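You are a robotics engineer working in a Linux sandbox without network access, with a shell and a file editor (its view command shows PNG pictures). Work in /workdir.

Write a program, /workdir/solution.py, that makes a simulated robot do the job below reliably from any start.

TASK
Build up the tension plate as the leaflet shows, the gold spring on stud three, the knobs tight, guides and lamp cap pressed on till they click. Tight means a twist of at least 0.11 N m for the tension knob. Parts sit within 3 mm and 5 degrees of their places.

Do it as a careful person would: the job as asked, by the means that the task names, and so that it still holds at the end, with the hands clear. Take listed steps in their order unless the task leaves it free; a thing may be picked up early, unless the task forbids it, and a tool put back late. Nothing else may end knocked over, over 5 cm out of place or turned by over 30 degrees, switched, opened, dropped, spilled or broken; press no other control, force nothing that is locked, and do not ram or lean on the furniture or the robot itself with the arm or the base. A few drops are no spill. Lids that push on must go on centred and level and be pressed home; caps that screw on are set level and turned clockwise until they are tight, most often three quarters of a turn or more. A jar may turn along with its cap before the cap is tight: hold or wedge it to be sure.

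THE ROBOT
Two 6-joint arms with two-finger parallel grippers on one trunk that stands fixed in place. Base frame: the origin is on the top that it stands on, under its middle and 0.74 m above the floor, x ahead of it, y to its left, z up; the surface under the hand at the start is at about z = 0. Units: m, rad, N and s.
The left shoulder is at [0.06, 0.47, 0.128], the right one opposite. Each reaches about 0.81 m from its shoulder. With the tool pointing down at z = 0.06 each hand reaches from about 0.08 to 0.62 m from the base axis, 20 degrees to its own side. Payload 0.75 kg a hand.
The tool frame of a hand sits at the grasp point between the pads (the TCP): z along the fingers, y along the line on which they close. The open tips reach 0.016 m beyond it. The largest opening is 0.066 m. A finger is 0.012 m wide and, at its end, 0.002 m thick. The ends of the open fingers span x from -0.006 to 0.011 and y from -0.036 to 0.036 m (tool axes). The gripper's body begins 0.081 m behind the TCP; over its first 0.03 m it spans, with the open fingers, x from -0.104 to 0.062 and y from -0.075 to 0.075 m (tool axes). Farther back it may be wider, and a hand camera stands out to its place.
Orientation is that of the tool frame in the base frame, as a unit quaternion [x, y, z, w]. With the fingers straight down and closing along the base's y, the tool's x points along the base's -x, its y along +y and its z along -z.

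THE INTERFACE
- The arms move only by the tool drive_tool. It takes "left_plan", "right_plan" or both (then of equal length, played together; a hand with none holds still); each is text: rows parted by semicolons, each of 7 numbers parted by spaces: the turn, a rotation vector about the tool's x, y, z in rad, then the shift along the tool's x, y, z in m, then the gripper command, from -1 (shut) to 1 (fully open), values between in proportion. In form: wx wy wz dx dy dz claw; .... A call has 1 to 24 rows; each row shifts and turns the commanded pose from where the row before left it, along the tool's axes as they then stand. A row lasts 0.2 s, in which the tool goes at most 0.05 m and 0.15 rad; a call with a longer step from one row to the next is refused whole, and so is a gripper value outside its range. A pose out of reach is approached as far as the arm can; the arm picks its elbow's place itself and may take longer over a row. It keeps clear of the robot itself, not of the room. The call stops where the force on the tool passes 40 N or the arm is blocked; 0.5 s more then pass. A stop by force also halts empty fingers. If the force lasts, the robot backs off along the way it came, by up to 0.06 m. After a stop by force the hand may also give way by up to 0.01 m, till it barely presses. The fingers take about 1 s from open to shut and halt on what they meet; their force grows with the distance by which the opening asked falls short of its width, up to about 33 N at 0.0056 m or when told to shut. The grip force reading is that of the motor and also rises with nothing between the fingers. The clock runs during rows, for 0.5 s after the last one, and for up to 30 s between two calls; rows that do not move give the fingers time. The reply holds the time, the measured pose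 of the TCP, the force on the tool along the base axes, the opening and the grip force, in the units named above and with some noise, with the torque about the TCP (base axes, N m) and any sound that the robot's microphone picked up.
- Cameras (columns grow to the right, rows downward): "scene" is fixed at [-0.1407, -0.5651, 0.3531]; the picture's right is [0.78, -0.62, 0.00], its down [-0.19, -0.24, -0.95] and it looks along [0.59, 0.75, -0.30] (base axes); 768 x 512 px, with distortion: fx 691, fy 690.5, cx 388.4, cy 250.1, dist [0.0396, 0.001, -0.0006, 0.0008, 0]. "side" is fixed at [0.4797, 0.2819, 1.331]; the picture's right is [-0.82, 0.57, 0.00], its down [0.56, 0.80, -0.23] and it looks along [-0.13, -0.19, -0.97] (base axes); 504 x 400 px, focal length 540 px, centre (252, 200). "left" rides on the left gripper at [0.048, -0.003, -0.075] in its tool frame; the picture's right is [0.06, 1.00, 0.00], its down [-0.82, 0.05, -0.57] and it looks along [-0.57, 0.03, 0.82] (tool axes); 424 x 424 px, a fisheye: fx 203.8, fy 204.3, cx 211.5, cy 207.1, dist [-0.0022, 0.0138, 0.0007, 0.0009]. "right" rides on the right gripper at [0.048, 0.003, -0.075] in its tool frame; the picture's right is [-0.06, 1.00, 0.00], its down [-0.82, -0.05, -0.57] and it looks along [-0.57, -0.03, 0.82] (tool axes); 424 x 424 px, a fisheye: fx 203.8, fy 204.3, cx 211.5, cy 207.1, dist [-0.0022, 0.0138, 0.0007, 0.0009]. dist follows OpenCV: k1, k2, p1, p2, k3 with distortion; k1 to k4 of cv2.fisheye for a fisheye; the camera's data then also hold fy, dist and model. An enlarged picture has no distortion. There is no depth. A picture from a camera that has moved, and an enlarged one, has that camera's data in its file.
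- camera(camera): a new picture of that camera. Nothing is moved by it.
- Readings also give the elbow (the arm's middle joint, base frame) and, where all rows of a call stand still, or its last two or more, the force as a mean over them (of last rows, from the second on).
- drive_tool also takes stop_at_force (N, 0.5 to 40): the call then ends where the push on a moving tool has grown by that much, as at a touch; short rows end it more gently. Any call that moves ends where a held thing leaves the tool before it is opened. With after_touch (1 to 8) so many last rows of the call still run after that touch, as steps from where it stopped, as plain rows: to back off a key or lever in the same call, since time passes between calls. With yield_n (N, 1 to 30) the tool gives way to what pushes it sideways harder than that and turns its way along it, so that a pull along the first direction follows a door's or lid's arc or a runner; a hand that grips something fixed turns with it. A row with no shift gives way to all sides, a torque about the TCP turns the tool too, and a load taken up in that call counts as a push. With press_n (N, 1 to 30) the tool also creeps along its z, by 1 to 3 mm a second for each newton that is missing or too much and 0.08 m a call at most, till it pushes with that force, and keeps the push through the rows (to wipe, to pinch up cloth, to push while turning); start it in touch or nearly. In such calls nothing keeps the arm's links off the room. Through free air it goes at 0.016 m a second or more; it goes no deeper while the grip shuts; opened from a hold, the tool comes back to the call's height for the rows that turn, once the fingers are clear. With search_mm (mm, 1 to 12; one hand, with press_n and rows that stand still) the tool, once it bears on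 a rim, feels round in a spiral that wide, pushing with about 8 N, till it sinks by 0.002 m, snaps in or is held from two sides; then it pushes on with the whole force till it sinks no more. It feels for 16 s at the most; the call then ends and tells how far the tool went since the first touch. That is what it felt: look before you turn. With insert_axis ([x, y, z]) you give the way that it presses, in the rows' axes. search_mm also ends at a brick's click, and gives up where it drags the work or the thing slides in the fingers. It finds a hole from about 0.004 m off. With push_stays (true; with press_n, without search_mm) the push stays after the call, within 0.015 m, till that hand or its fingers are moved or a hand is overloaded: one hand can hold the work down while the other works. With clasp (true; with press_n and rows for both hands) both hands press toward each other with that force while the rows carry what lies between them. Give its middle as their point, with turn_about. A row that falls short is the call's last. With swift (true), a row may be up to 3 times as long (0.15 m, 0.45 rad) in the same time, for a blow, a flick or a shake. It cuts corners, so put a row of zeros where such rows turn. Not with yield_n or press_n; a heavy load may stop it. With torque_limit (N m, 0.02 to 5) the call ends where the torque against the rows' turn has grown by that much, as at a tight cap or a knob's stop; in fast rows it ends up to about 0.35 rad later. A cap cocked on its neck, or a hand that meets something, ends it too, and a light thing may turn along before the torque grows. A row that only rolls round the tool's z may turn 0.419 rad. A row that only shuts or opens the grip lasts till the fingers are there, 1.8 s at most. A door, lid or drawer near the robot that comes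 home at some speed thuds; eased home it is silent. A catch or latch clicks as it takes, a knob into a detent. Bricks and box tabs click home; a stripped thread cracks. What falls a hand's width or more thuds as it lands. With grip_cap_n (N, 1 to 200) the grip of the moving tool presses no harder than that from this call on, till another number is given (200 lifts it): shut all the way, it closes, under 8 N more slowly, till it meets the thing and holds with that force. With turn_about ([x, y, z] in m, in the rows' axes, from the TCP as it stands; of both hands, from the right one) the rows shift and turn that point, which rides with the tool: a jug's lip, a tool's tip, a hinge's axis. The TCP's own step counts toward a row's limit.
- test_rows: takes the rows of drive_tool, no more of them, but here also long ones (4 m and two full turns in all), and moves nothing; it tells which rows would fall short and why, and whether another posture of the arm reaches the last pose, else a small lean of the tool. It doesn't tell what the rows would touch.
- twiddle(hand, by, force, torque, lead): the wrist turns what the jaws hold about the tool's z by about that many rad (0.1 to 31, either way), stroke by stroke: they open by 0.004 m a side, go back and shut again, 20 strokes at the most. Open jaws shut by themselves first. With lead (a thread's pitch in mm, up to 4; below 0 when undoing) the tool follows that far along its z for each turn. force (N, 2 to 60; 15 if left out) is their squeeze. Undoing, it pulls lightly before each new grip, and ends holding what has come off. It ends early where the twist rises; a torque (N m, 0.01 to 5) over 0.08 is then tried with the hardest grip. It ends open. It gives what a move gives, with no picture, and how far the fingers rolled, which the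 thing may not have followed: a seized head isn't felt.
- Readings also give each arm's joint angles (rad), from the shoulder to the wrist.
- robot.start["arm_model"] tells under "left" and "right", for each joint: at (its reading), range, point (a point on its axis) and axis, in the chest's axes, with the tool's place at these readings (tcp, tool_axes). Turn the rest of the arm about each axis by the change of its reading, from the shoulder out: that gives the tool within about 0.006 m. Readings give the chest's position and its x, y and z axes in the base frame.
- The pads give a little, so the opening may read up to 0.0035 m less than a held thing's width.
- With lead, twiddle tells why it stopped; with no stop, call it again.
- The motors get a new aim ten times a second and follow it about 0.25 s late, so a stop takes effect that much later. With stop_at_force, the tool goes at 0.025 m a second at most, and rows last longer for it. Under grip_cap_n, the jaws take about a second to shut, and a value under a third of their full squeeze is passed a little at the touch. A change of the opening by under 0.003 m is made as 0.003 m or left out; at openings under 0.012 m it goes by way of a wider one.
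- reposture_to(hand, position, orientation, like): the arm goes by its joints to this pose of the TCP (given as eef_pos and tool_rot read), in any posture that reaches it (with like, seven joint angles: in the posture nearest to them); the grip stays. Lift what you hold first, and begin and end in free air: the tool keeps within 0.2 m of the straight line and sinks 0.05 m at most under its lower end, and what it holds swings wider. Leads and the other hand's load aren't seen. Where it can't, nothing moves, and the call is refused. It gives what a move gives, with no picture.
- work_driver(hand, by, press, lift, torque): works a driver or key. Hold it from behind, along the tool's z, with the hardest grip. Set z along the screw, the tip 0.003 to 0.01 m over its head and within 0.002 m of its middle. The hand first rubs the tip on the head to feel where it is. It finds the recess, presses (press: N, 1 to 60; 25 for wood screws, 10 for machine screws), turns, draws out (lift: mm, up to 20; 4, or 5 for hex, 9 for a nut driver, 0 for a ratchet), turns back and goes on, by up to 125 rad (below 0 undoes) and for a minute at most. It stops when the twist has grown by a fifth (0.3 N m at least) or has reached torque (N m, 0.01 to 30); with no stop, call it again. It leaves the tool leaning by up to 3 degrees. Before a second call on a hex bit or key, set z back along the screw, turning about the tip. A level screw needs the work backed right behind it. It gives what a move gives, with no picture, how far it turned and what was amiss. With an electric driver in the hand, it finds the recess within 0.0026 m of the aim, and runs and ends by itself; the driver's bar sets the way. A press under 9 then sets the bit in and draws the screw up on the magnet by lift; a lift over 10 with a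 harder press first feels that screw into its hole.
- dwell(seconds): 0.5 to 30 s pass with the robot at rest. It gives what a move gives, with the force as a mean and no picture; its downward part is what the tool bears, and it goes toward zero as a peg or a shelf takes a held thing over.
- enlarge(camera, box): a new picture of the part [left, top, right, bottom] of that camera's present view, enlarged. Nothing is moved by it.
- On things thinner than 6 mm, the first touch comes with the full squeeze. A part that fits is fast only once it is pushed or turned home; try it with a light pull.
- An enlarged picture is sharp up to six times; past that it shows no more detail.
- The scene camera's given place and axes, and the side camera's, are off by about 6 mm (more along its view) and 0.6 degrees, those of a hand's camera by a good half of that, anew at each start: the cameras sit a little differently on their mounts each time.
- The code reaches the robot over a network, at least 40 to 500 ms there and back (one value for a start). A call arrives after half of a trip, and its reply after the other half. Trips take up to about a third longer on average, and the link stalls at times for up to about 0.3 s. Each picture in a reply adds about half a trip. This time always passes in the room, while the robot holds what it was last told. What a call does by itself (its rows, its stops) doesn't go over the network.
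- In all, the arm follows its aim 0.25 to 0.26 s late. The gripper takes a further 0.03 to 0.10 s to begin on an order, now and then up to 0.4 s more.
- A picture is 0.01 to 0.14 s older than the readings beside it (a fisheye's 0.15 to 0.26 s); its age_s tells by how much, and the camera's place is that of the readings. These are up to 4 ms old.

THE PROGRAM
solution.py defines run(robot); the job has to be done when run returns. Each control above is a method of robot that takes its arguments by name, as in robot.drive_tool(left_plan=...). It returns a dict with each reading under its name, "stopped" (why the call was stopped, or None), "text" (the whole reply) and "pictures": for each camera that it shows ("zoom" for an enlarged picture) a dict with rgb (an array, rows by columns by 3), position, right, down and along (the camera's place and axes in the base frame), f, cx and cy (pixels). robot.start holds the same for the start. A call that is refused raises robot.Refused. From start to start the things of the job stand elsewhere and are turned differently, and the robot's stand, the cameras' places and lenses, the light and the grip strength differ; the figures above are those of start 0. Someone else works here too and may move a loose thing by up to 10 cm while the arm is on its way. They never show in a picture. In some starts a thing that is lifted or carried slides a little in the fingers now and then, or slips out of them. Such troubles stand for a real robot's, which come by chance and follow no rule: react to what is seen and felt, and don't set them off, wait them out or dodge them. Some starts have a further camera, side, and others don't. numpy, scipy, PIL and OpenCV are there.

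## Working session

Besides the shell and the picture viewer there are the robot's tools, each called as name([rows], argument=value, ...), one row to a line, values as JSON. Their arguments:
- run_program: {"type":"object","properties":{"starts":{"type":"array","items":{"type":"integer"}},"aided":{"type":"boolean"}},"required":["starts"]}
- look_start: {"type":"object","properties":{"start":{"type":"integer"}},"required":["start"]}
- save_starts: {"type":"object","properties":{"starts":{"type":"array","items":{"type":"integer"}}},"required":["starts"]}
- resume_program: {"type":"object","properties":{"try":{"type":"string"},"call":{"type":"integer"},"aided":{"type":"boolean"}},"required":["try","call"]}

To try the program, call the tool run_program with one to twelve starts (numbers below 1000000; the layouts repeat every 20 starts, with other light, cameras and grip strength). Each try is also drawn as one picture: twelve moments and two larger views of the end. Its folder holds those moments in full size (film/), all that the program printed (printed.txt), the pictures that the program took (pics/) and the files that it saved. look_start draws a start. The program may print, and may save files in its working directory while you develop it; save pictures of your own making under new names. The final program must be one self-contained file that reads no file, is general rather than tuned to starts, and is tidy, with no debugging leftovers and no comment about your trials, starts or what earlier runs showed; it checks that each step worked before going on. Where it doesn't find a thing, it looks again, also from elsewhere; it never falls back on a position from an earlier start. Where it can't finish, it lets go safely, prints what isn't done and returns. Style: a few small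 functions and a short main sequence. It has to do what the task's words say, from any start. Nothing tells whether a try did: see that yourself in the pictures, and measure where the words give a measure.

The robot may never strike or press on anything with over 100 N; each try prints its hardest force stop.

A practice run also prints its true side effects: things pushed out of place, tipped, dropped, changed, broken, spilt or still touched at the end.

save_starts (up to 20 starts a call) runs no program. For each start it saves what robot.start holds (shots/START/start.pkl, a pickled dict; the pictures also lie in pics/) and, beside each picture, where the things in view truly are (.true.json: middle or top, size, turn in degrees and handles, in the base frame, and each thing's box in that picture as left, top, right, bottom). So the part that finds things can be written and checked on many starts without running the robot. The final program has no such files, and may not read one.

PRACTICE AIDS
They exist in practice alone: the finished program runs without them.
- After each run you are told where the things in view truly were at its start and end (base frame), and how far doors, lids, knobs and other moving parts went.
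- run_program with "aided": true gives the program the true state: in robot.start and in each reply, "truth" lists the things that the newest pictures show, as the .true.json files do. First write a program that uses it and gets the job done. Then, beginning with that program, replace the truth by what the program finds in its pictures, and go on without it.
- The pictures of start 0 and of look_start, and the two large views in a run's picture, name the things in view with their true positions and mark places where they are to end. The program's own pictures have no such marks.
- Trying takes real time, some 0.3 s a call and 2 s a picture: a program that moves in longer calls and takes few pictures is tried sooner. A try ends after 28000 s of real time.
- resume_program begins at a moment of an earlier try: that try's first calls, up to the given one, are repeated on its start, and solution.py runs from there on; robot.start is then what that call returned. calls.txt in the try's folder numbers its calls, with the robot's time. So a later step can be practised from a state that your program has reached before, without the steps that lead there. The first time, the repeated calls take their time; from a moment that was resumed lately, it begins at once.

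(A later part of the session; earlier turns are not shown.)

```bash
cd /workdir && cat dev/c_fit.py dev/d_calib.py dev/e_parts.py
```

```text
# ---------------------------------------------------------------- fitting shapes to pictures

def edge_normals(view, T, points, tangents):
    uv = project(view.lens, carry(T, points))
    along = unit(project(view.lens, carry(T, points + 1e-5 * tangents)) - uv)
    return uv, np.c_[-along[:, 1], along[:, 0]]


def fit_edges(view, T, edges, strength, doubt, windows, swell=.1):
    """Refine the camera-frame pose T of a shape on the edges seen near its outline.

    edges(T) gives outline points and tangents, strength(inner, outer) rates a colour step, doubt is the
    covariance of T and swell how many pixels too large or small the shape may look. Returns the pose,
    its covariance and, for each outline point, whether an edge lies on it."""
    start, x, prior = T, np.zeros(7), np.linalg.cholesky(np.linalg.inv(doubt)).T
    for window in windows:
        points, tangents = edges(T)
        uv, normals = edge_normals(view, T, points, tangents)
        s = np.arange(-window - 2, window + 2.01, .5)
        colours = view.sample(uv[:, None] + (s[None, :, None] + x[6]) * normals[:, None])
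        rating = strength(colours[:, :-4], colours[:, 4:])
        best = np.clip((rating * (1 - .3 * (s[2:-2] / window) ** 2)).argmax(1), 1, len(s) - 6)
        a, m, c = (rating[np.arange(len(best)), best + k] for k in (-1, 0, 1))
        reach = x[6] + s[best + 2] + .25 * np.clip((a - c) / np.minimum(a - 2 * m + c, -1e-6), -2, 2)
        found = (m > 1) & (m >= np.maximum(a, c)) & view.shows(carry(T, points))
        seen = uv + normals * reach[:, None]

        def miss(x):
            return ((project(view.lens, carry(nudge(start, x), points)) - seen) * normals).sum(1) + x[6]

        for scale in (window / 2, window / 4, window / 6, window / 6):
            weight = found / np.sqrt(1 + (miss(x) / scale) ** 2) / (window / 3)
            x, information = solve(lambda x: np.r_[miss(x) * weight, prior @ x[:6], x[6] / swell], x, 1)
        T = nudge(start, x)
    return T, np.linalg.inv(information)[:6, :6], found & (np.abs(miss(x)) < windows[-1] / 3)


def finger_edges(opening):
    """The end and the far edge of both pads, in the tool frame."""
    points, tangents, t = [], [], np.linspace(.15, .85, 14)[:, None]
    for side in (-1, 1):
        y = side * (opening / 2 - .0001)
        corners = np.array([[.0083, y, .016], [-.0015, y, .016], [-.0049, y + side * .0009, .006]])
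        for a, b in zip(corners, corners[1:]):
            points.append(a + (b - a) * t)
            tangents.append(np.tile(side * (b - a), (len(t), 1)))
    return np.vstack(points), unit(np.vstack(tangents))


def finger_step(inner, outer):
    return np.log((outer.max(-1) + 10) / (inner.max(-1) + 10)) / .15


def measure_mount(arm):
    """Find where the hand's camera truly sits from the fingertips it sees, if they are clear enough."""
    points, tangents = finger_edges(arm.reading('opening'))
    view, T = arm.look(carry(arm.pose, points), 20), inv(arm.given_mount)
    normals = 4 * edge_normals(view, T, points, tangents)[1]
    shifts = np.mgrid[-10:11, -10:11, -14:15:2].reshape(3, -1).T * .001
    uv = project(view.lens, carry(T, points) + shifts[:, None])
    score = np.clip(finger_step(view.sample(uv - normals), view.sample(uv + normals)), 0, 5).mean(1)
    T = frame(p=shifts[score.argmax()]) @ T
    T, _, on = fit_edges(view, T, lambda _: (points, tangents), finger_step, spread(.005, 1e-5), (6, 4, 2, 2))
    if on.reshape(4, -1).mean(1).min() > .6:
        arm.mount = inv(T)


# ---------------------------------------------------------------- the plate

PLATE_TOP, PLATE_HALF = .030, np.array([.115, .06])
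STUDS = np.array([[-.078, .018, 0], [-.012, .018, 0], [.054, .018, 0]])
HOLES = np.array([[-.078, -.036, 0], [-.012, -.036, 0], [.054, -.036, 0]])
LAMP = np.array([.096, -.032, 0])
STUD_HEIGHT = .042
SIDES = np.array([[1, 0, 0], [0, 1, 0], [-1, 0, 0], [0, -1, 0]])


def plate_outline():
    corners = np.array([[-1, -1, 0], [1, -1, 0], [1, 1, 0], [-1, 1, 0], [-1, -1, 0]]) * [*PLATE_HALF, 0]
    points, tangents = [], []
    for a, b in zip(corners, corners[1:]):
        steps = np.arange(.005, np.linalg.norm(b - a) - .004, .003)[:, None]
        points.append(a + unit(b - a) * steps)
        tangents.append(np.tile(unit(b - a), (len(steps), 1)))
    return np.vstack(points), np.vstack(tangents)


RIM, RIM_ALONG = plate_outline()


def plate_step(inner, outer):
    pale = (inner[..., 2] > .66 * inner[..., 0]) & (inner[..., 2] > 60)
    return (inner[..., 2] - outer[..., 2]) / 8 * (pale & (outer.max(-1) > .3 * inner.max(-1)))


def search_plate(view, centre, span, yaws):
    """The best score and place for a pale rectangle of the plate's size on darker wood."""
    grid = np.arange(-span - .15, span + .15, .003)
    rgb, valid = view.plan(frame(p=[*centre[:2], PLATE_TOP]), grid, grid)
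    pale = np.clip((rgb[..., 2] / (rgb[..., 0] + 1) - .7) / .08, -1, 1) * (valid & (rgb.max(2) > 55))
    X, Y = np.meshgrid(*[np.arange(-47, 48) * .003] * 2)
    best = (-1, 0, 0, 0)
    for yaw in yaws:
        out = np.maximum(np.abs(X * np.cos(yaw) + Y * np.sin(yaw)) - PLATE_HALF[0],
                         np.abs(Y * np.cos(yaw) - X * np.sin(yaw)) - PLATE_HALF[1])
        inner, outer = (out < 0) * (1 + 2. * (out > -.012)), (out > 0) & (out < .014)
        pattern = (.6 * inner / inner.sum() - .4 * outer / outer.sum()).astype(np.float32)
        _, score, _, (i, j) = cv2.minMaxLoc(cv2.matchTemplate(pale.astype(np.float32), pattern, cv2.TM_CCORR))
        best = max(best, (score, centre[0] + grid[i + 47], centre[1] + grid[j + 47], yaw))
    return best[0], frame(rot(UP * best[3]), [best[1], best[2], PLATE_TOP])


def fit_plate(view, plate, doubt=spread((.02, .02, .01), .07), windows=(12, 12, 8, 5, 3, 2, 1.5, 1.5)):
    """The plate's camera-frame pose, its covariance and the share of each side that was seen."""
    T, doubt, on = fit_edges(view, inv(view.eye) @ plate, lambda _: (RIM, RIM_ALONG), plate_step, doubt, windows)
    return T, doubt, np.array([on[RIM_ALONG @ d > .5].mean() for d in SIDES])


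def right_way_round(view, T):
    """T or its half turn, whichever has the dark holes and lamp stub where they belong."""
    marks = np.vstack([HOLES, LAMP, LAMP + UP * .005])
    options = [T, T @ frame(rot(UP * np.pi))]
    return min(options, key=lambda T: view.sample(project(view.lens, carry(T, marks))).mean())


def heading(T):
    return np.arctan2(T[1, 0], T[0, 0])


def rim_in_view(arm, plate, poses):
    """For each tool pose, the share of the plate's long and short sides that its camera sees past the fingers."""
    P = np.array([carry(inv(T @ arm.mount) @ plate, RIM) for T in poses])
    u, v = np.moveaxis(project(arm.lens, P) - [arm.lens['cx'], arm.lens['cy']], -1, 0)
    seen = (np.hypot(u, v) < 195) & (v < -10)
    sides = np.array([seen[:, RIM_ALONG @ d > .5].mean(1) for d in SIDES])
    return np.minimum(sides[::2].max(0), sides[1::2].max(0))


# ---------------------------------------------------------------- calibration

STATIONS = [(.27, .45, .21, 0), (.41, .45, .21, -.2), (.41, .26, .21, -.2), (.39, .08, .21, -.2), (.31, .12, .23, -.1),
            (.24, .07, .22, .15), (.27, .26, .21, .1)]


def sweep(arm):
    """Pictures of this arm's half of the bench. The camera's mount is measured on the way if it is not yet known."""
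    views, arm.claw = [], 1.
    for x, y, z, pitch in STATIONS:
        arm.travel(hanging([x, y * arm.sign, z], pitch=pitch))
        views.append(arm.look())
        if arm.mount is arm.given_mount and x < .4 and y < .3:
            measure_mount(arm)
    return views


def viewpoints(arm, plate):
    """Postures from which the arm's camera sees the whole plate past its fingers."""
    rng, found = np.random.default_rng(0), []
    for _ in range(30000):
        lean = np.r_[rng.normal(0, .35, 2), 0]
        p = plate[:3, 3] * [1, 1, 0] + rng.uniform([-.2, -.3, .14], [.1, .3, .26])
        T = turned(hanging(p, rng.uniform(-np.pi, np.pi)), lean, p)
        P = carry(inv(T @ arm.mount) @ plate, RIM[::8])
        u, v = (project(arm.lens, P) - [arm.lens['cx'], arm.lens['cy']]).T
        clear = (np.hypot(u, v) < 185) & ((v < -42) | (np.abs(u) < 45))
        if carry(T, BODY)[:, 2].min() > .125 and clear.mean() > .9 and np.linalg.norm(lean) < .7 and P[:, 2].mean() < .33 and room_around(T) > .035:
            q = arm.posture(T)
            if q is not None and np.linalg.norm(arm.wrist(T)) < .59:
                found.append(q)
            if len(found) == 60:
                break
    return found


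class Calibration:
    """Joint offsets and camera mounts of both arms and the plate's pose, fitted to views of the plate."""
    ARM = np.array([.05] * 6 + [.0004, .0004, .001] + [.007] * 3)
    SPREAD = np.r_[ARM, ARM, .05, .05, .003, .02, .02, .3]

    def __init__(self, arms, plate):
        self.arms, self.first_plate, self.plate = arms, plate, plate
        self.mounts = [arm.mount for arm in arms]
        self.x, self.information, self.sights = np.zeros(30), np.diag(self.SPREAD ** -2.), []

    def parts(self, x, arm):
        k = self.arms.index(arm)
        mount = nudge(frame(p=GRIP), x[12 * k + 6:12 * k + 12]) @ frame(p=-GRIP) @ self.mounts[k]
        return x[12 * k:12 * k + 6], mount, nudge(self.first_plate, x[24:])

    def predict(self, x, arm, read):
        offset, mount, plate = self.parts(x, arm)
        return inv(arm.fk(read + offset) @ mount) @ plate

    def doubt(self, arm, read):
        """Covariance of the plate's pose as this arm would see it."""
        T = self.predict(self.x, arm, read)
        J = np.array([gap(T, self.predict(self.x + 1e-6 * e, arm, read)) / 1e-6 for e in np.eye(30)]).T
        return J @ np.linalg.solve(self.information, J.T)

    def misses(self, x):
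        return [weight @ gap(T, self.predict(x, arm, read)) for arm, read, T, weight in self.sights]

    def add(self, view):
        """Take in a view if it shows all four sides of the plate."""
        _, guess = search_plate(view, self.plate[:3, 3], .06, heading(self.plate) + np.arange(-.2, .21, .04))
        for start in (self.plate, guess):
            T, doubt, sides = fit_plate(view, start)
            if sides.min() > .4 and sides.mean() > .7:
                break
        else:
            return False
        noise = .5 * doubt + spread(.0002, .001)
        self.sights.append((view.arm, view.read, T, np.linalg.cholesky(np.linalg.inv(noise)).T))
        view.arm.white = np.median(view.sample(project(view.lens, carry(T, .9 * RIM))), axis=0)
        trust = np.ones(len(self.sights))
        for _ in range(3):
            self.x, self.information = solve(
                lambda x: np.r_[(np.array(self.misses(x)) * trust[:, None]).ravel(), x / self.SPREAD], self.x, 1)
            trust = 1 / np.sqrt(1 + np.square(self.misses(self.x)).sum(1) / 30)
        for arm in self.arms:
            arm.offset, arm.mount, self.plate = self.parts(self.x, arm)
        return True

    def extend(self, arm, count=8):
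        """Look at the plate from the postures in which the arm is known least."""
        options, noise = viewpoints(arm, self.plate), spread(.0003, .002)
        while count and options:
            gain = [np.linalg.slogdet(self.doubt(arm, q - arm.offset) + noise)[1] for q in options]
            arm.travel(arm.fk(options.pop(int(np.argmax(gain)))))
            count -= self.add(arm.look(carry(self.plate, RIM), 25))
        if count:
            raise Trouble('the plate could not be seen well enough to calibrate')


def find_plate(bench, views):
    """The plate's rough pose from the view that shows it best. If none shows all of it, it is looked at anew."""
    for attempt in range(6):
        found = [(*search_plate(view, [.3, .05], .36, np.arange(0, np.pi, .06)), view) for view in views]
        found.sort(key=lambda f: -f[0])
        for score, plate, view in found:
            T, _, sides = fit_plate(view, plate)
            if score > .35 and sides.min() > .3:
                P = view.eye @ right_way_round(view, T)
                return frame(rot(UP * heading(P)), [P[0, 3], P[1, 3], PLATE_TOP])
        arm, views = bench.use(bench.arms[attempt % 2]), []
        for q in viewpoints(arm, found[0][1])[attempt::20]:
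            arm.travel(arm.fk(q))
            views.append(arm.look())
        views.append(found[0][2])
    raise Trouble('the plate was not found')
# ---------------------------------------------------------------- the parts

class Kind:
    """A round part. Its outline and the circles on its top and bottom are given as (radius, height) in mm from the
    end that goes down; hold is the height at which the fingertips take it."""

    def __init__(self, name, colour, outline, top, bottom, hold):
        self.name, self.colour, self.hold = name, colour, hold / 1000
        self.rings = [(r / 1000, h / 1000, side) for side, rings in ((1, top), (-1, bottom)) for r, h in rings]
        self.outline = np.array([(0, outline[0][1]), *outline, (0, outline[-1][1])]) / 1000
        self.radius, self.height = self.outline.max(0)
        self.middle, self.opening = UP * self.height / 2, 2 * self.radius + .014

    def edges(self, eye):
        """Points and tangents of the edges that are seen from `eye`, all in the part's own frame."""
        points, tangents = self.silhouette(eye)
        for r, h, side in self.rings:
            if angle(eye - UP * h, UP * side) < 1:
                a = np.linspace(0, 2 * np.pi, int(r * 5000) + 12, endpoint=False)
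                points = np.vstack([points, np.c_[r * np.cos(a), r * np.sin(a), h + 0 * a]])
                tangents = np.vstack([tangents, np.c_[-np.sin(a), np.cos(a), 0 * a]])
        return points, tangents

    def silhouette(self, eye):
        (r, h), rho, phi = self.outline.T, np.hypot(*eye[:2]), np.arctan2(eye[1], eye[0])
        nr, nh = unit(np.c_[np.diff(h), -np.diff(r)]).T
        rows = []
        for k in range(1, len(r) - 1):
            a = np.linspace(0, 2 * np.pi, int(r[k] * 7000), endpoint=False)
            facing = [nr[j] * (rho * np.cos(a) - r[k]) + nh[j] * (eye[2] - h[k]) for j in (k - 1, k)]
            rows += [(r[k], h[k], b, nr[k - 1] + nr[k], nh[k - 1] + nh[k], -np.sin(phi + b), np.cos(phi + b), 0)
                     for b in a[facing[0] * facing[1] < 0]]
            graze = (r[k] - nh[k] * (eye[2] - h[k]) / nr[k]) / rho if abs(nr[k]) > .01 else 2
            if abs(graze) < 1:
                n = int(np.hypot(r[k + 1] - r[k], h[k + 1] - h[k]) * 1000 * min(1, 1.5 * rho / np.linalg.norm(eye)))
                rows += [(r[k] + (r[k + 1] - r[k]) * t, h[k] + (h[k + 1] - h[k]) * t, b, nr[k], nh[k],
                          -nh[k] * np.cos(phi + b), -nh[k] * np.sin(phi + b), nr[k])
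                         for t in (np.arange(n) + .5) / max(n, 1) for b in (np.arccos(graze), -np.arccos(graze))]
        rows = np.array(rows)
        c, s = np.cos(phi + rows[:, 2]), np.sin(phi + rows[:, 2])
        points, tangents = np.c_[rows[:, 0] * c, rows[:, 0] * s, rows[:, 1]], rows[:, 5:]
        rays = unit(points - eye)
        out = unit(np.cross(rays, tangents))
        side = np.sign((out * np.c_[rows[:, 3] * c, rows[:, 3] * s, rows[:, 4]]).sum(1))[:, None]
        beside = (points + .0002 * out * side)[:, None] + rays[:, None] * np.arange(-.03, .03, .0005)[:, None]
        free = ~(np.hypot(beside[..., 0], beside[..., 1]) < np.interp(beside[..., 2], h[1:-1], r[1:-1], 0, 0)).any(1)
        return points[free], (tangents * side)[free]


WASHER = Kind('felt washer', 'red', [(13, 0), (13, 4)], [(13, 4)], [], -1.5)
DISC = Kind('tension disc', 'blue', [(16, 0), (16, .6), (13, 4), (16, 7.4), (16, 8)], [(16, 8)], [(16, 0)], -1)
SEAT = Kind('spring seat', 'neutral', [(13, 0), (13, 8)], [(13, 8), (3.3, 2.1)], [(13, 0), (3.6, 0)], 0)
SPRING = Kind('silver spring', 'neutral', [(5.95, .7), (5.95, 17.3)], [(5.95, 17.3)], [(5.95, .7)], 9.5)
GOLD = Kind('gold spring', 'gold', [(5.95, .7), (5.95, 17.3)], [(5.95, 17.3)], [(5.95, .7)], 9.5)
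KNOB = Kind('tension knob', 'neutral', [(12, 0), (12, 15.5), (10.1, 18.5)], [(10.1, 18.5)], [(12, 0), (3.6, 0)], 5)
GUIDE = Kind('thread guide', 'neutral', [(2, 0), (2.7, 1), (2.7, 10), (6.5, 10.01), (6.5, 14), (4.9, 16), (6.5, 18),
                                         (6.5, 26.1), (5.7, 26.9)], [], [], 14)
CAP = Kind('lamp cap', 'green', [(9.5, 0), (9.5, 9), (8.75, 13.8), (6.1, 17.1), (3.1, 19.2)], [(8.75, 13.8)],
           [(9.5, 0), (6.5, 0)], 4)
EITHER_WAY_UP = (WASHER, DISC, SPRING, GOLD)
LYING = [np.array([np.cos(yaw), np.sin(yaw), 0]) for yaw in YAWS]


def tones(view, rgb):
    """Log colour ratios red/green and green/blue and the log brightness, all relative to the plate's."""
    L = np.log(np.maximum(rgb, 0) / view.arm.white + .02)
    return L[..., 0] - L[..., 1], L[..., 1] - L[..., 2], L.mean(-1)


def colour_masks(a, b):
    masks = {'red': (a > .65) & (b < .25), 'blue': b < -.35, 'green': (a < -.35) & (b > .15),
             'gold': (b > .7) & (a < .55) & (a > 0)}
    wood = cv2.medianBlur(np.clip((a + b) * 400, 70, 200).astype(np.uint8), 61) / 400
    tinted = cv2.dilate((masks['blue'] | masks['green']).astype(np.uint8), np.ones((9, 9)))
    masks['neutral'] = (a + b < .42 * wood) & (tinted == 0)
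    return masks


def name_blob(colour, width, length, shade):
    """The kind of part that a blob of this colour, size (mm) and brightness against its ground is."""
    if colour == 'neutral':
        if shade < -.27 and width > 16:
            return KNOB
        if width > 21:
            return SEAT
        return GUIDE if shade > .12 and length > 22 else SPRING
    kind = {'red': WASHER, 'blue': DISC, 'green': CAP, 'gold': GOLD}[colour]
    return kind if length > 1400 * kind.radius else None


def spot_parts(view, around=None, reach=.26):
    """Small things that stand out from the wood, as (kind, place, slant of the view on it)."""
    eye, grid = view.eye[:3, 3], np.arange(-reach, reach, .001)
    plane = frame(p=[*(eye if around is None else around)[:2], .02])
    rgb, valid = view.plan(plane, grid, grid)
    a, b, light = tones(view, rgb)
    found = []
    for colour, mask in colour_masks(a, b).items():
        mask = cv2.morphologyEx((mask & valid).astype(np.uint8), cv2.MORPH_CLOSE, np.ones((3, 3)))
        for contour in cv2.findContours(mask, cv2.RETR_EXTERNAL, cv2.CHAIN_APPROX_NONE)[0]:
            (u, v), size, _ = cv2.minAreaRect(contour)
            if min(size) < 7 or max(size) > 44:
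                continue
            blob = cv2.drawContours(np.zeros_like(mask), [cv2.convexHull(contour)], -1, 1, -1)
            ring = cv2.dilate(blob, np.ones((17, 17))) > cv2.dilate(blob, np.ones((7, 7)))
            warmth, ground = np.median((a + b)[blob > 0]), np.median((a + b)[ring])
            if valid[ring].mean() < .8 or not .12 < ground < .7 or abs(warmth - ground) < .17:
                continue
            kind = name_blob(colour, *sorted(size), np.median(light[blob > 0]) - np.median(light[ring]))
            place = carry(plane, [grid[0] + u / 1000, grid[0] + v / 1000, 0])
            if kind:
                found.append((kind, place, angle(place - eye, -UP)))
    return found


def colour_step(inner, outer):
    """How clearly two colours differ; a mere shadow counts little."""
    d = np.log((np.maximum(outer, 0) + 12) / (np.maximum(inner, 0) + 12))
    light = d.mean(-1, keepdims=True)
    return np.sqrt(np.square(d - light).sum(-1) / .02 ** 2 + (light[..., 0] / .1) ** 2)


def pixels_per_mm(view, T):
    return view.lens['f'] / np.linalg.norm(T[:3, 3]) / 1000


def outline_scores(view, kind, pose, shifts):
    """How well edges support the part's outline when its pose is moved by each of these base-frame shifts."""
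    T = inv(view.eye) @ pose
    points, tangents = (e[::2] for e in kind.edges(inv(T)[:3, 3]))
    step = edge_normals(view, T, points, tangents)[1] * max(1, .7 * pixels_per_mm(view, T))
    uv = project(view.lens, carry(T, points) + (shifts @ view.eye[:3, :3])[:, None])
    rating = colour_step(view.sample(uv - step), view.sample(uv + step))
    return (rating / (rating + 6)).mean(1)


def fit_part(views, kind, pose, doubt):
    """Refine a part's base-frame pose on each view in turn; also gives the share of its edges that was found."""
    shares = []
    for view in views:
        T = inv(view.eye) @ pose
        scale = pixels_per_mm(view, T)
        T, doubt, on = fit_edges(view, T, lambda T: kind.edges(inv(T)[:3, 3]), colour_step, doubt,
                                 [max(1.5, mm * scale) for mm in (1.2, .8, .5, .4)], .08 * scale)
        pose, doubt = view.eye @ T, doubt + spread(.0005, .002)
        shares.append(on.mean())
    return pose, np.mean(shares)


def match_part(views, kind, poses, span, axes=np.eye(3), tilt=.02):
    """The best fit within `span` (along these axes) of any of the poses, and the share of its edges found."""
    grid = np.array(list(product(*[np.arange(-round(s / step), round(s / step) + 1) * step
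                                   for s, step in zip(span, (.001, .001, .002))])))
    scores = np.array([sum(outline_scores(view, kind, pose, grid @ axes.T) for view in views) for pose in poses])
    scores -= .03 * np.square(grid / span).sum(1)
    fits = []
    for k in np.argsort(-scores.max(1))[:3]:
        doubt = spread(0, (.2, .08, 1e-4) if abs(poses[k][2, 2]) < .5 and len(poses) > 1 else (tilt, tilt, 1e-4))
        shift = poses[k][:3, :3].T @ axes * span / 2
        doubt[:3, :3] = shift @ shift.T
        fits.append(fit_part(views, kind, frame(p=axes @ grid[scores[k].argmax()]) @ poses[k], doubt))
    return max(fits, key=lambda fit: fit[1])


def track_part(view, kind, pose, span, tilt=.02):
    """Find a part again in one view, which tells little of shifts along its line of sight."""
    sight = unit(carry(pose, kind.middle) - view.eye[:3, 3])
    across = unit(np.cross(view.eye[:3, 1], sight))
    return match_part([view], kind, [pose], [span, span, .0009], np.c_[across, np.cross(sight, across), sight], tilt)


def resting(kind, place, axis):
    """The pose of a part with its middle at `place` and its upper end along `axis`."""
    side = unit(np.cross(UP, axis)) if abs(axis[2]) < .9 else np.array([0., 1., 0.])
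    R = np.c_[np.cross(side, axis), side, axis]
    return frame(R, place - R @ kind.middle)


def attitudes(kind):
    """The directions in which the upper end of a loose part may point."""
    if kind in EITHER_WAY_UP:
        return [UP] + LYING[:12] * (kind is not WASHER)
    return [UP] * (kind is not GUIDE) + [-UP] + LYING


def crossing(views, places):
    """The point nearest to the lines of sight on these places."""
    eyes = [view.eye[:3, 3] for view in views]
    across = [np.eye(3) - np.outer(unit(p - eye), unit(p - eye)) for p, eye in zip(places, eyes)]
    return np.linalg.solve(sum(across), sum(A @ eye for A, eye in zip(across, eyes)))
```

```bash
cd /workdir && cat dev/f_plan.py dev/g_hand.py
```

```text
# ---------------------------------------------------------------- planning

DEGREES = np.arange(-180, 180, 5)
PITCHES = np.array([frame(DOWN @ rot([0, pitch, 0])) for pitch in np.radians(DEGREES)])
SPINS = np.array([frame(rot(UP * yaw)) for yaw in YAWS])
POOR_VIEW = np.maximum(-DEGREES, 0) / 4  # the cost of fitting a part with the camera on the low side
RELAY_COST = 7
TRAY_HALF, TRAY_TOP = np.array([.1, .086]), .021
HAND_POINTS = np.vstack([BODY, finger_points(.028, (.012, .026, .04, .055, .07))])
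Route = namedtuple('Route', 'cost picker grip fitter pitch')


class Bench:
    """The arms and what is known of the things around them."""

    def __init__(self, robot):
        self.arms = [Arm(robot, 'left'), Arm(robot, 'right')]
        self.plate = None
        self.trays = []  # poses of the boards that the parts come on
        self.loose = []  # (kind, place) of the parts still to be fitted
        self.snags = []  # tool poses that something unseen stood in the way of

    def use(self, arm):
        """Take the other arm out of this one's way."""
        self.arms[self.arms[0] is arm].park()
        return arm

    def clearance(self, poses):
        """How far the hand stays from everything but the thing between its fingers."""
        posts = [(*p[:2], .018, .086) for p in carry(self.plate, STUDS)]
        posts += [(*p[:2], .012, .05) for p in carry(self.plate, [*HOLES, LAMP])]
        posts += [(*p[:2], kind.radius + .004, p[2] + .014) for kind, p in self.loose]
        room, tips, P = room_around(poses), carry(poses, GRIP[None])[:, 0], carry(poses, HAND_POINTS)
        for x, y, radius, top in posts:
            gaps = np.maximum(np.hypot(P[..., 0] - x, P[..., 1] - y) - radius, P[..., 2] - top).min(1)
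            room = np.minimum(room, np.where(flat_distance(tips, [x, y, 0]) < .02, 1, gaps))
        return room

    def crowding(self, poses, opening):
        """The cost of having the open fingers near the side of the plate or a tray, or where they snagged before."""
        points, cost = finger_points(opening, np.arange(0, .03, .004)), np.zeros(poses.shape[:-2])
        for slab, half in [(self.plate, PLATE_HALF)] + [(tray, TRAY_HALF) for tray in self.trays]:
            P = carry(inv(slab) @ poses, points)
            beside = (np.abs(P[..., :2].mean(-2)) > half).any(-1) & (P[..., 2].min(-1) < 0)
            room = np.maximum((np.abs(P[..., :2]) - half).max(-1), P[..., 2]).min(-1)
            cost += beside * np.maximum(.005 - room, 0) ** 2 / .001 ** 2
        for snag in self.snags:
            cost += 100 * (np.linalg.norm(carry(poses, GRIP[None])[..., 0, :] - carry(snag, GRIP), axis=-1) < .006)
        return cost

    def cost(self, arm, poses):
        """How awkward each of these tool poses is: 0 is easy, and it is infinite if it can't be taken."""
        flat = poses.reshape(-1, 4, 4)
        slope = np.abs(flat[:, 2, 1])
        cost = np.where((slope < .3) & (lean(flat) < .72), (lean(flat) + slope) / .1, np.inf)
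        some = cost < np.inf
        if some.any():
            room = self.clearance(flat[some])
            cost[some] += arm.strain(flat[some]) + np.where(room < 0, np.inf, np.maximum(.015 - room, 0) / .003)
        return cost.reshape(poses.shape[:-2])

    def easiest(self, arm, poses, extra=0):
        cost = self.cost(arm, poses) + extra
        if cost.min() == np.inf:
            raise Trouble(f'the {arm.side} arm finds no way to reach there')
        return poses.reshape(-1, 4, 4)[cost.argmin()]

    def pivot(self, place, height, roll, upright):
        """An arm and a pose at this height over a place in which it can roll its wrist so far both ways.
        The hand leans the less for it, the greater `upright` is."""
        leans = [np.zeros(3)] + [by * np.array([np.cos(a), np.sin(a), 0])
                                 for by in (.04, .08, .12, .16, .22, .3, .45, .6) for a in YAWS[::2]]
        poses = np.array([turned(hanging(place, yaw), by, place) for by in leans for yaw in YAWS]) @ frame(p=-height * UP)
        rolled = poses[:, None] @ np.array([frame(rot(UP * by)) for by in np.linspace(-roll, roll, 9)])
        free = self.clearance(rolled.reshape(-1, 4, 4)).reshape(-1, 9).min(1) > .003
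        cost = np.array([np.where(free & (np.abs(arm.rough_postures(poses)[:, 5]) < 2.85 - roll), arm.strain(poses), np.inf)
                         + lean(poses) * upright + flat_distance(place, arm.shoulder) for arm in self.arms])
        if cost.min() == np.inf:
            raise Trouble('no hand can turn above a part')
        k, best = np.unravel_index(cost.argmin(), cost.shape)
        return self.use(self.arms[k]), poses[best]


def lean(poses):
    return np.arccos(np.clip(-poses[..., 2, 2], -1, 1))


def is_lying(pose):
    return abs(pose[2, 2]) < .7


def lowest_tip(poses, opening):
    """The height of the lowest corner of the fingertips."""
    return carry(poses, cube(GRIP, np.array([.005, opening / 2, 0])))[..., 2].min(-1)


def pick_opening(kind, pose):
    return kind.opening - .008 * is_lying(pose)


def grips_at(height):
    """Tool poses in a part's frame with the fingertips on its axis, by their pitch to it and their turn about it."""
    return frame(p=UP * height) @ SPINS @ PITCHES[:, None] @ frame(p=-GRIP)


def grips(kind, pose):
    """Tool poses that take a resting part. The first of them, one row for each pitch, leave the upper end of a part
    that is not upright free for the other hand; a lying part can also be taken farther up."""
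    lying, rows = is_lying(pose), []
    for hold in (.001, .5 * kind.height, .85 * kind.height) if lying else [kind.hold if pose[2, 2] > 0 else .0065]:
        rows.append(pose @ grips_at(hold))
        rows[-1][..., 2, 3] += carry(pose, UP * hold)[2] - .004 * lying - lowest_tip(rows[-1], pick_opening(kind, pose))
    return np.vstack(rows)


def grip_costs(bench, kind, pose):
    """The cost of the easiest grip in each row, for both arms."""
    poses = grips(kind, pose)
    extra = np.where(lean(poses) < .62, bench.crowding(poses, pick_opening(kind, pose)), np.inf)
    return np.array([(bench.cost(arm, poses) + extra).min(1) for arm in bench.arms])


def route(bench, take, put, one_grip):
    """The cheapest way with these grip costs: in one grip, or else from hand to hand."""
    if one_grip:
        k, row = np.unravel_index((take + put).argmin(), take.shape)
        return Route((take + put).min(), bench.arms[k], row, bench.arms[k], row)
    take = take[:, :len(PITCHES)]
    ways = [Route(take[k].min() + put[1 - k].min(), bench.arms[k], take[k].argmin(), bench.arms[1 - k], put[1 - k].argmin())
            for k in (0, 1)]
    return min(ways, key=lambda way: way.cost)


def stages(kind, spots, axes):
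    """Poses in which a part rests on these spots with its upper end along these axes."""
    return [resting(kind, spot + UP * (kind.height / 2 if axis[2] else kind.radius), axis) for spot in spots for axis in axes]


def relay(bench, kind, pose, take, put, spots):
    """The cheapest way to a set-down on one of the spots, counting the way on from there, and the pose at the spot."""
    options = []
    for stage in stages(kind, spots, LYING[::4] if is_lying(pose) else [pose[:3, 2]]):
        between = grip_costs(bench, kind, stage)
        way, onward = route(bench, take, between, True), route(bench, between, put, stage[2, 2] > .7)
        options.append((way._replace(cost=way.cost + RELAY_COST + onward.cost), stage))
    return options


def free_spots(arm):
    """Some places in the middle of the bench where the wood is bare and flat."""
    grid, spots = np.arange(-.2, .2, .002), []
    plane = frame(p=[.28, 0, .01])
    arm.travel(hanging([.28, .048 * arm.sign, .255], arm.sign * np.pi / 2))
    view = arm.look()
    rgb, valid = view.plan(plane, grid, grid)
    a, b, light = tones(view, cv2.GaussianBlur(rgb, (0, 0), .8))
    step = sum(cv2.morphologyEx(t, cv2.MORPH_GRADIENT, np.ones((4, 4))) for t in (a, b, .4 * light))
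    bare = valid & (step < .12) & (a + b > .12)
    room = cv2.distanceTransform(bare.astype(np.uint8), cv2.DIST_L2, 5) * .002
    X, Y = np.meshgrid(grid, grid)
    places = carry(plane, np.dstack([X, Y, 0 * X - .004]))
    room *= (places[..., 0] > .14) & (places[..., 0] < .44)
    dbg_save('spots', (view, rgb, step, room.copy()))
    while room.max() > .026 and len(spots) < 12:
        spots.append(places.reshape(-1, 3)[room.argmax()].copy())
        room *= flat_distance(places, spots[-1]) > .04
    return spots


def meeting(giver, taker, kind, pitch):
    """Where the giver should hold the part for the taker, and the taker's grip in the part's frame."""
    holds = grips_at(kind.hold)[pitch]
    R = (giver.load @ holds)[:, :3, :3]
    misfit = np.abs(R[:, 1, 1]) if kind.radius > .009 else 1 - np.abs(R[:, 1, 1]) + np.maximum(R[:, 2, 0], 0)
    turns = np.array([frame(R) for R in Rotation.random(4000, random_state=0).as_matrix()])
    best = (np.inf, None, None)
    for hold, x, y in product(holds[misfit < misfit.min() + .02], (.24, .3, .36), (-.06, 0, .06)):
        gives = frame(p=[x, y, .22]) @ turns @ frame(p=-GRIP)
        takes = gives @ giver.load @ hold
        cost = 2 * lean(takes) / .1 + lean(gives) / .1
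        for arm, poses in ((giver, gives), (taker, takes), (taker, takes @ frame(p=-.1 * UP))):
            apart = (poses[:, 1, 2] * arm.sign < .05) & (room_around(poses) > .04)
            cost += np.where(apart, arm.strain(poses), np.inf)
        if cost.min() < best[0]:
            best = (cost.min(), gives[cost.argmin()], hold)
    if best[0] == np.inf:
        raise Trouble(f'the hands find no way to pass on the {kind.name}')
    return best[1:]


# ---------------------------------------------------------------- finding things

def note_parts(bench, views):
    """Add the parts that these views show to the bench's list, each as it is seen from most nearly above."""
    for kind, place, slant in sorted((part for view in views for part in spot_parts(view)), key=lambda part: part[2]):
        known = any(flat_distance(place, p) < .025 for _, p in bench.loose)
        if not known and slant < .75 and .1 < place[0] < .56 and abs(place[1]) < .58:
            bench.loose.append((kind, place))


def note_trays(bench):
    """Where the two trays lie, told from the rows of parts that stand on them."""
    for kinds in (((DISC,), (SEAT,)), ((SPRING, GOLD), (KNOB,))):
        rows = [[place for kind, place in bench.loose if kind in row] for row in kinds]
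        if all(rows):
            middle, outer = (np.median(row, axis=0) for row in rows)
            bench.trays.append(frame(rot(UP * np.arctan2(*(outer - middle)[1::-1])), [*middle[:2], TRAY_TOP]))


def survey(bench):
    bench.loose = []
    note_parts(bench, [view for arm in bench.arms for view in sweep(bench.use(arm))])


def look_twice(arm, T, place, after=lambda: None):
    """Two close pictures of a place from either side, by a roll of the wrist about the pose T."""
    arm.claw = 1.
    arm.travel(T @ frame(rot(-1.3 * UP)))
    views = [arm.look(cube(place, .02))]
    after()
    arm.must(arm.roll(2.6))
    views.append(arm.look(cube(place, .02)))
    after()
    return views


def measure(bench, kind, place):
    """The pose of the part of this kind at about this place, or None if it isn't there."""
    views = look_twice(*bench.pivot(place, .095, 1.3, 10), place)
    seen = [min(spot_parts(view, place, .06), key=lambda part: flat_distance(part[1], place), default=None) for view in views]
    if None in seen or kind not in [part[0] for part in seen]:
        dbg('not seen', kind.name, place * 1e3, [s and s[0].name for s in seen])
        dbg_save('unseen', (views, kind, place))
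        return None
    middle, span = crossing(views, [part[1] for part in seen]), np.array([.004, .004, .008])
    fits = [match_part(views, kind, [resting(kind, middle, axis) for axis in axes], span)
            for axes in (attitudes(kind)[:1], attitudes(kind)[1:]) if axes]
    pose, share = max(fits, key=lambda fit: fit[1] + .08 * (fit[0][2, 2] > .9))
    dbg('measured', kind.name, 'spot', place * 1e3, 'foot', pose[:3, 3] * 1e3, 'axis', pose[:3, 2], np.array([f[1] for f in fits]))
    dbg_save('measure', (views, kind, fits[0][0], pose))
    axis = unit(pose[:3, 2] * [1, 1, 0]) if is_lying(pose) else UP * np.sign(pose[2, 2])
    return resting(kind, carry(pose, kind.middle), axis) if share > .3 else None


def find(bench, kind, near):
    """The pose of a loose part of this kind. If none is where it was seen, the bench is searched again."""
    for search in range(3):
        if search:
            survey(bench)
        for part in sorted((part for part in bench.loose if part[0] is kind), key=lambda part: flat_distance(part[1], near)):
            bench.loose = [other for other in bench.loose if other is not part]
            pose = measure(bench, *part)
            if pose is not None:
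                return pose
    raise Trouble(f'no {kind.name} was found')


def move_plate(bench, P):
    """Take over the place and heading of the pose P; the plate's tilt is known better from before."""
    bench.plate = frame(rot(UP * (heading(P) - heading(bench.plate))) @ bench.plate[:3, :3], P[:3, 3])


def refit_plate(bench, arm):
    """Measure the plate anew from where the hand is, so that both are known in the same terms."""
    expected = rim_in_view(arm, bench.plate, [arm.pose])[0]
    if expected > .35:
        view = arm.look()
        T, _, sides = fit_plate(view, bench.plate, spread((.005, .005, .001), (.003, .003, .03)), (6, 4, 3, 2, 1.5, 1.5))
        seen = min(sides[::2].max(), sides[1::2].max())
        dbg('   plate', gap(bench.plate, view.eye @ T) * 1e3, sides, round(expected, 2))
        if seen > .3:
            move_plate(bench, view.eye @ T)
        elif expected > .7:
            raise Trouble('the plate is no longer where it was')


def follow_plate(bench, arm):
    """Look at the whole plate from afar, in case it was moved. Tells how far it was."""
    before, options = bench.plate, [arm.q]
    for attempt in range(6):
        options = viewpoints(arm, bench.plate) or options
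        arm.travel(arm.fk(options[attempt * len(options) // 6]))
        view = arm.look()
        _, guess = search_plate(view, bench.plate[:3, 3], .14, heading(before) + np.arange(-1.5, 1.51, .04))
        for start in (bench.plate, guess):
            T, _, sides = fit_plate(view, start, spread((.02, .02, .002), (.01, .01, .07)))
            dbg('   whole plate', gap(before, view.eye @ T) * 1e3, sides)
            if sides.min() > .3 and sides.mean() > .6:
                move_plate(bench, view.eye @ T)
                return flat_distance(carry(before, RIM), carry(bench.plate, RIM)).max()
        move_plate(bench, guess)
    bench.plate = before
    raise Trouble('the plate can not be found again')


# ---------------------------------------------------------------- handling parts

def check_load(arm, kind, tilt=.015):
    """Measure how the part lies in the fingers; it is trouble if they don't hold it."""
    view = arm.look(cube(carry(arm.pose @ arm.load, kind.middle), .016))
    expected = view.tool @ arm.load
    pose, share = track_part(view, kind, expected, .004, tilt)
    dbg('   load', kind.name, (inv(view.tool) @ pose)[:3, 3] * 1e3, 'change', gap(expected, pose) * [1e3, 1e3, 1e3, 57, 57, 57], round(share, 2), arm.reading('opening'))
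    dbg_save('load', (view, kind, expected, pose))
    if share < .22 or not .002 < arm.reading('opening') < 2 * kind.radius + .003:
        raise Trouble(f'the {kind.name} is not held properly')
    arm.load = inv(view.tool) @ pose


def approach(arm, kind, pose, T, way, opening):
    """Come along `way` to the tool pose T, corrected by a last look at the part.
    Gives the part's pose, or None if the fingers meet something on the way."""
    arm.claw = opening / .033 - 1
    arm.travel(frame(p=-.03 * way) @ T)
    view = arm.look(cube(carry(pose, kind.middle), .02))
    seen, share = track_part(view, kind, pose, .006)
    by = carry(seen, kind.middle) - carry(pose, kind.middle)
    dbg('  grasp', arm.side, 'lean', round(np.degrees(lean(T))), 'stretch', round(np.linalg.norm(arm.wrist(T)), 3), 'moved', by * 1e3, round(share, 2))
    dbg_save('grasp', (view, kind, pose, seen))
    if share < .22:
        raise Trouble(f'the {kind.name} is no longer where it was')
    goal = carry(T, GRIP) + by
    for _ in range(2):
        met = arm.close_in(GRIP, goal, (18, 11, 6, 2, 0, 0), 12, way)
        dbg('   at', (carry(arm.pose, GRIP) - goal) * 1e3, met and 'STOP')
        if not met or (goal - carry(arm.pose, GRIP)) @ way < .0028:
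            return frame(p=by) @ pose
    return None


def shut_on(arm, kind, pose):
    """Shut the fingers on a part, which the pads centre and square up."""
    if not .002 < arm.set_jaws(0, 20 if kind is WASHER else 200) < 2 * kind.radius + .003:
        raise Trouble(f'the fingers missed the {kind.name}')
    load = inv(arm.pose) @ pose
    axis = unit(load[:3, 2] * [1, kind.height < kind.radius, 1])
    across = unit(np.cross([0, 1, 0], axis))
    R = np.c_[across, np.cross(axis, across), axis]
    arm.load = frame(R, carry(load, kind.middle) * [1, 0, 1] - R @ kind.middle)


def pick(bench, arm, kind, pose, row):
    """Take up a resting part with one of the grips in this row."""
    options, opening = grips(kind, pose)[row], pick_opening(kind, pose)
    T = bench.easiest(bench.use(arm), options, bench.crowding(options, opening))
    seen = approach(arm, kind, pose, T, -UP, opening)
    if seen is None:
        bench.snags.append(T)
        bench.loose.append((kind, carry(pose, kind.middle)))
        raise Trouble(f'something stands in the way of the fingers beside the {kind.name}')
    shut_on(arm, kind, seen)
    arm.withdraw(UP * .05)
    check_load(arm, kind)


def release(arm, kind, way=UP):
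    arm.load = None
    arm.set_jaws(kind.opening)
    arm.withdraw(way * .05)


def set_down(bench, arm, kind, stage):
    """Lower the held part to about this pose until it rests on the wood, and let go."""
    T = bench.easiest(arm, stage @ SPINS @ inv(arm.load))
    arm.travel(raised(T, .03))
    for _ in range(5):
        height = arm.pose[2, 3]
        left = height - T[2, 3] + .012
        stopped = arm.shift(-UP * left, rows=int(left / .003) + 1, stop_at_force=5)
        dbg('   touch', (arm.pose @ arm.load)[:3, 3] * 1e3, arm.reading('ft_force'), stopped and 'STOP')
        if not stopped or height - arm.pose[2, 3] < .002:
            break
    bench.loose.append((kind, carry(arm.pose @ arm.load, kind.middle)))
    release(arm, kind)


def put_away(bench, arm, kind):
    """Set the held part down on the nearest thing to hand that is bare wood."""
    options = stages(kind, free_spots(bench.use(arm)), [UP, -UP] + LYING[::4])
    if not options:
        raise Trouble(f'there is no room to put the {kind.name} down')
    set_down(bench, arm, kind, min(options, key=lambda stage: bench.cost(arm, stage @ SPINS @ inv(arm.load)).min()))


def hand_over(giver, taker, kind, pitch):
    """Pass the part to the other hand, which takes it by its upper end."""
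    G, hold = meeting(giver, taker, kind, pitch)
    giver.move(raised(giver.pose, .2 - giver.pose[2, 3]), G)
    check_load(giver, kind)
    pose = giver.pose @ giver.load
    T = pose @ hold @ frame(p=-.09 * UP)
    T = T @ frame(rot(-UP * (taker.rough_postures(T[None]) * taker.mirror)[0, 5]))
    views = look_twice(taker, T, carry(pose, kind.middle))
    seen, share = match_part(views, kind, [pose], np.full(3, .006), tilt=.03)
    dbg('   offered', gap(pose, seen) * [1e3, 1e3, 1e3, 57, 57, 57], round(share, 2))
    dbg_save('offer', (views, kind, pose, seen))
    if share > .22:
        seen = approach(taker, kind, seen, seen @ hold, (seen @ hold)[:3, 2], kind.opening)
    if share <= .22 or seen is None:
        raise Trouble(f'the {kind.name} could not be passed to the other hand')
    shut_on(taker, kind, seen)
    release(giver, kind, -giver.pose[:3, 2])
    giver.park()
    check_load(taker, kind)
```

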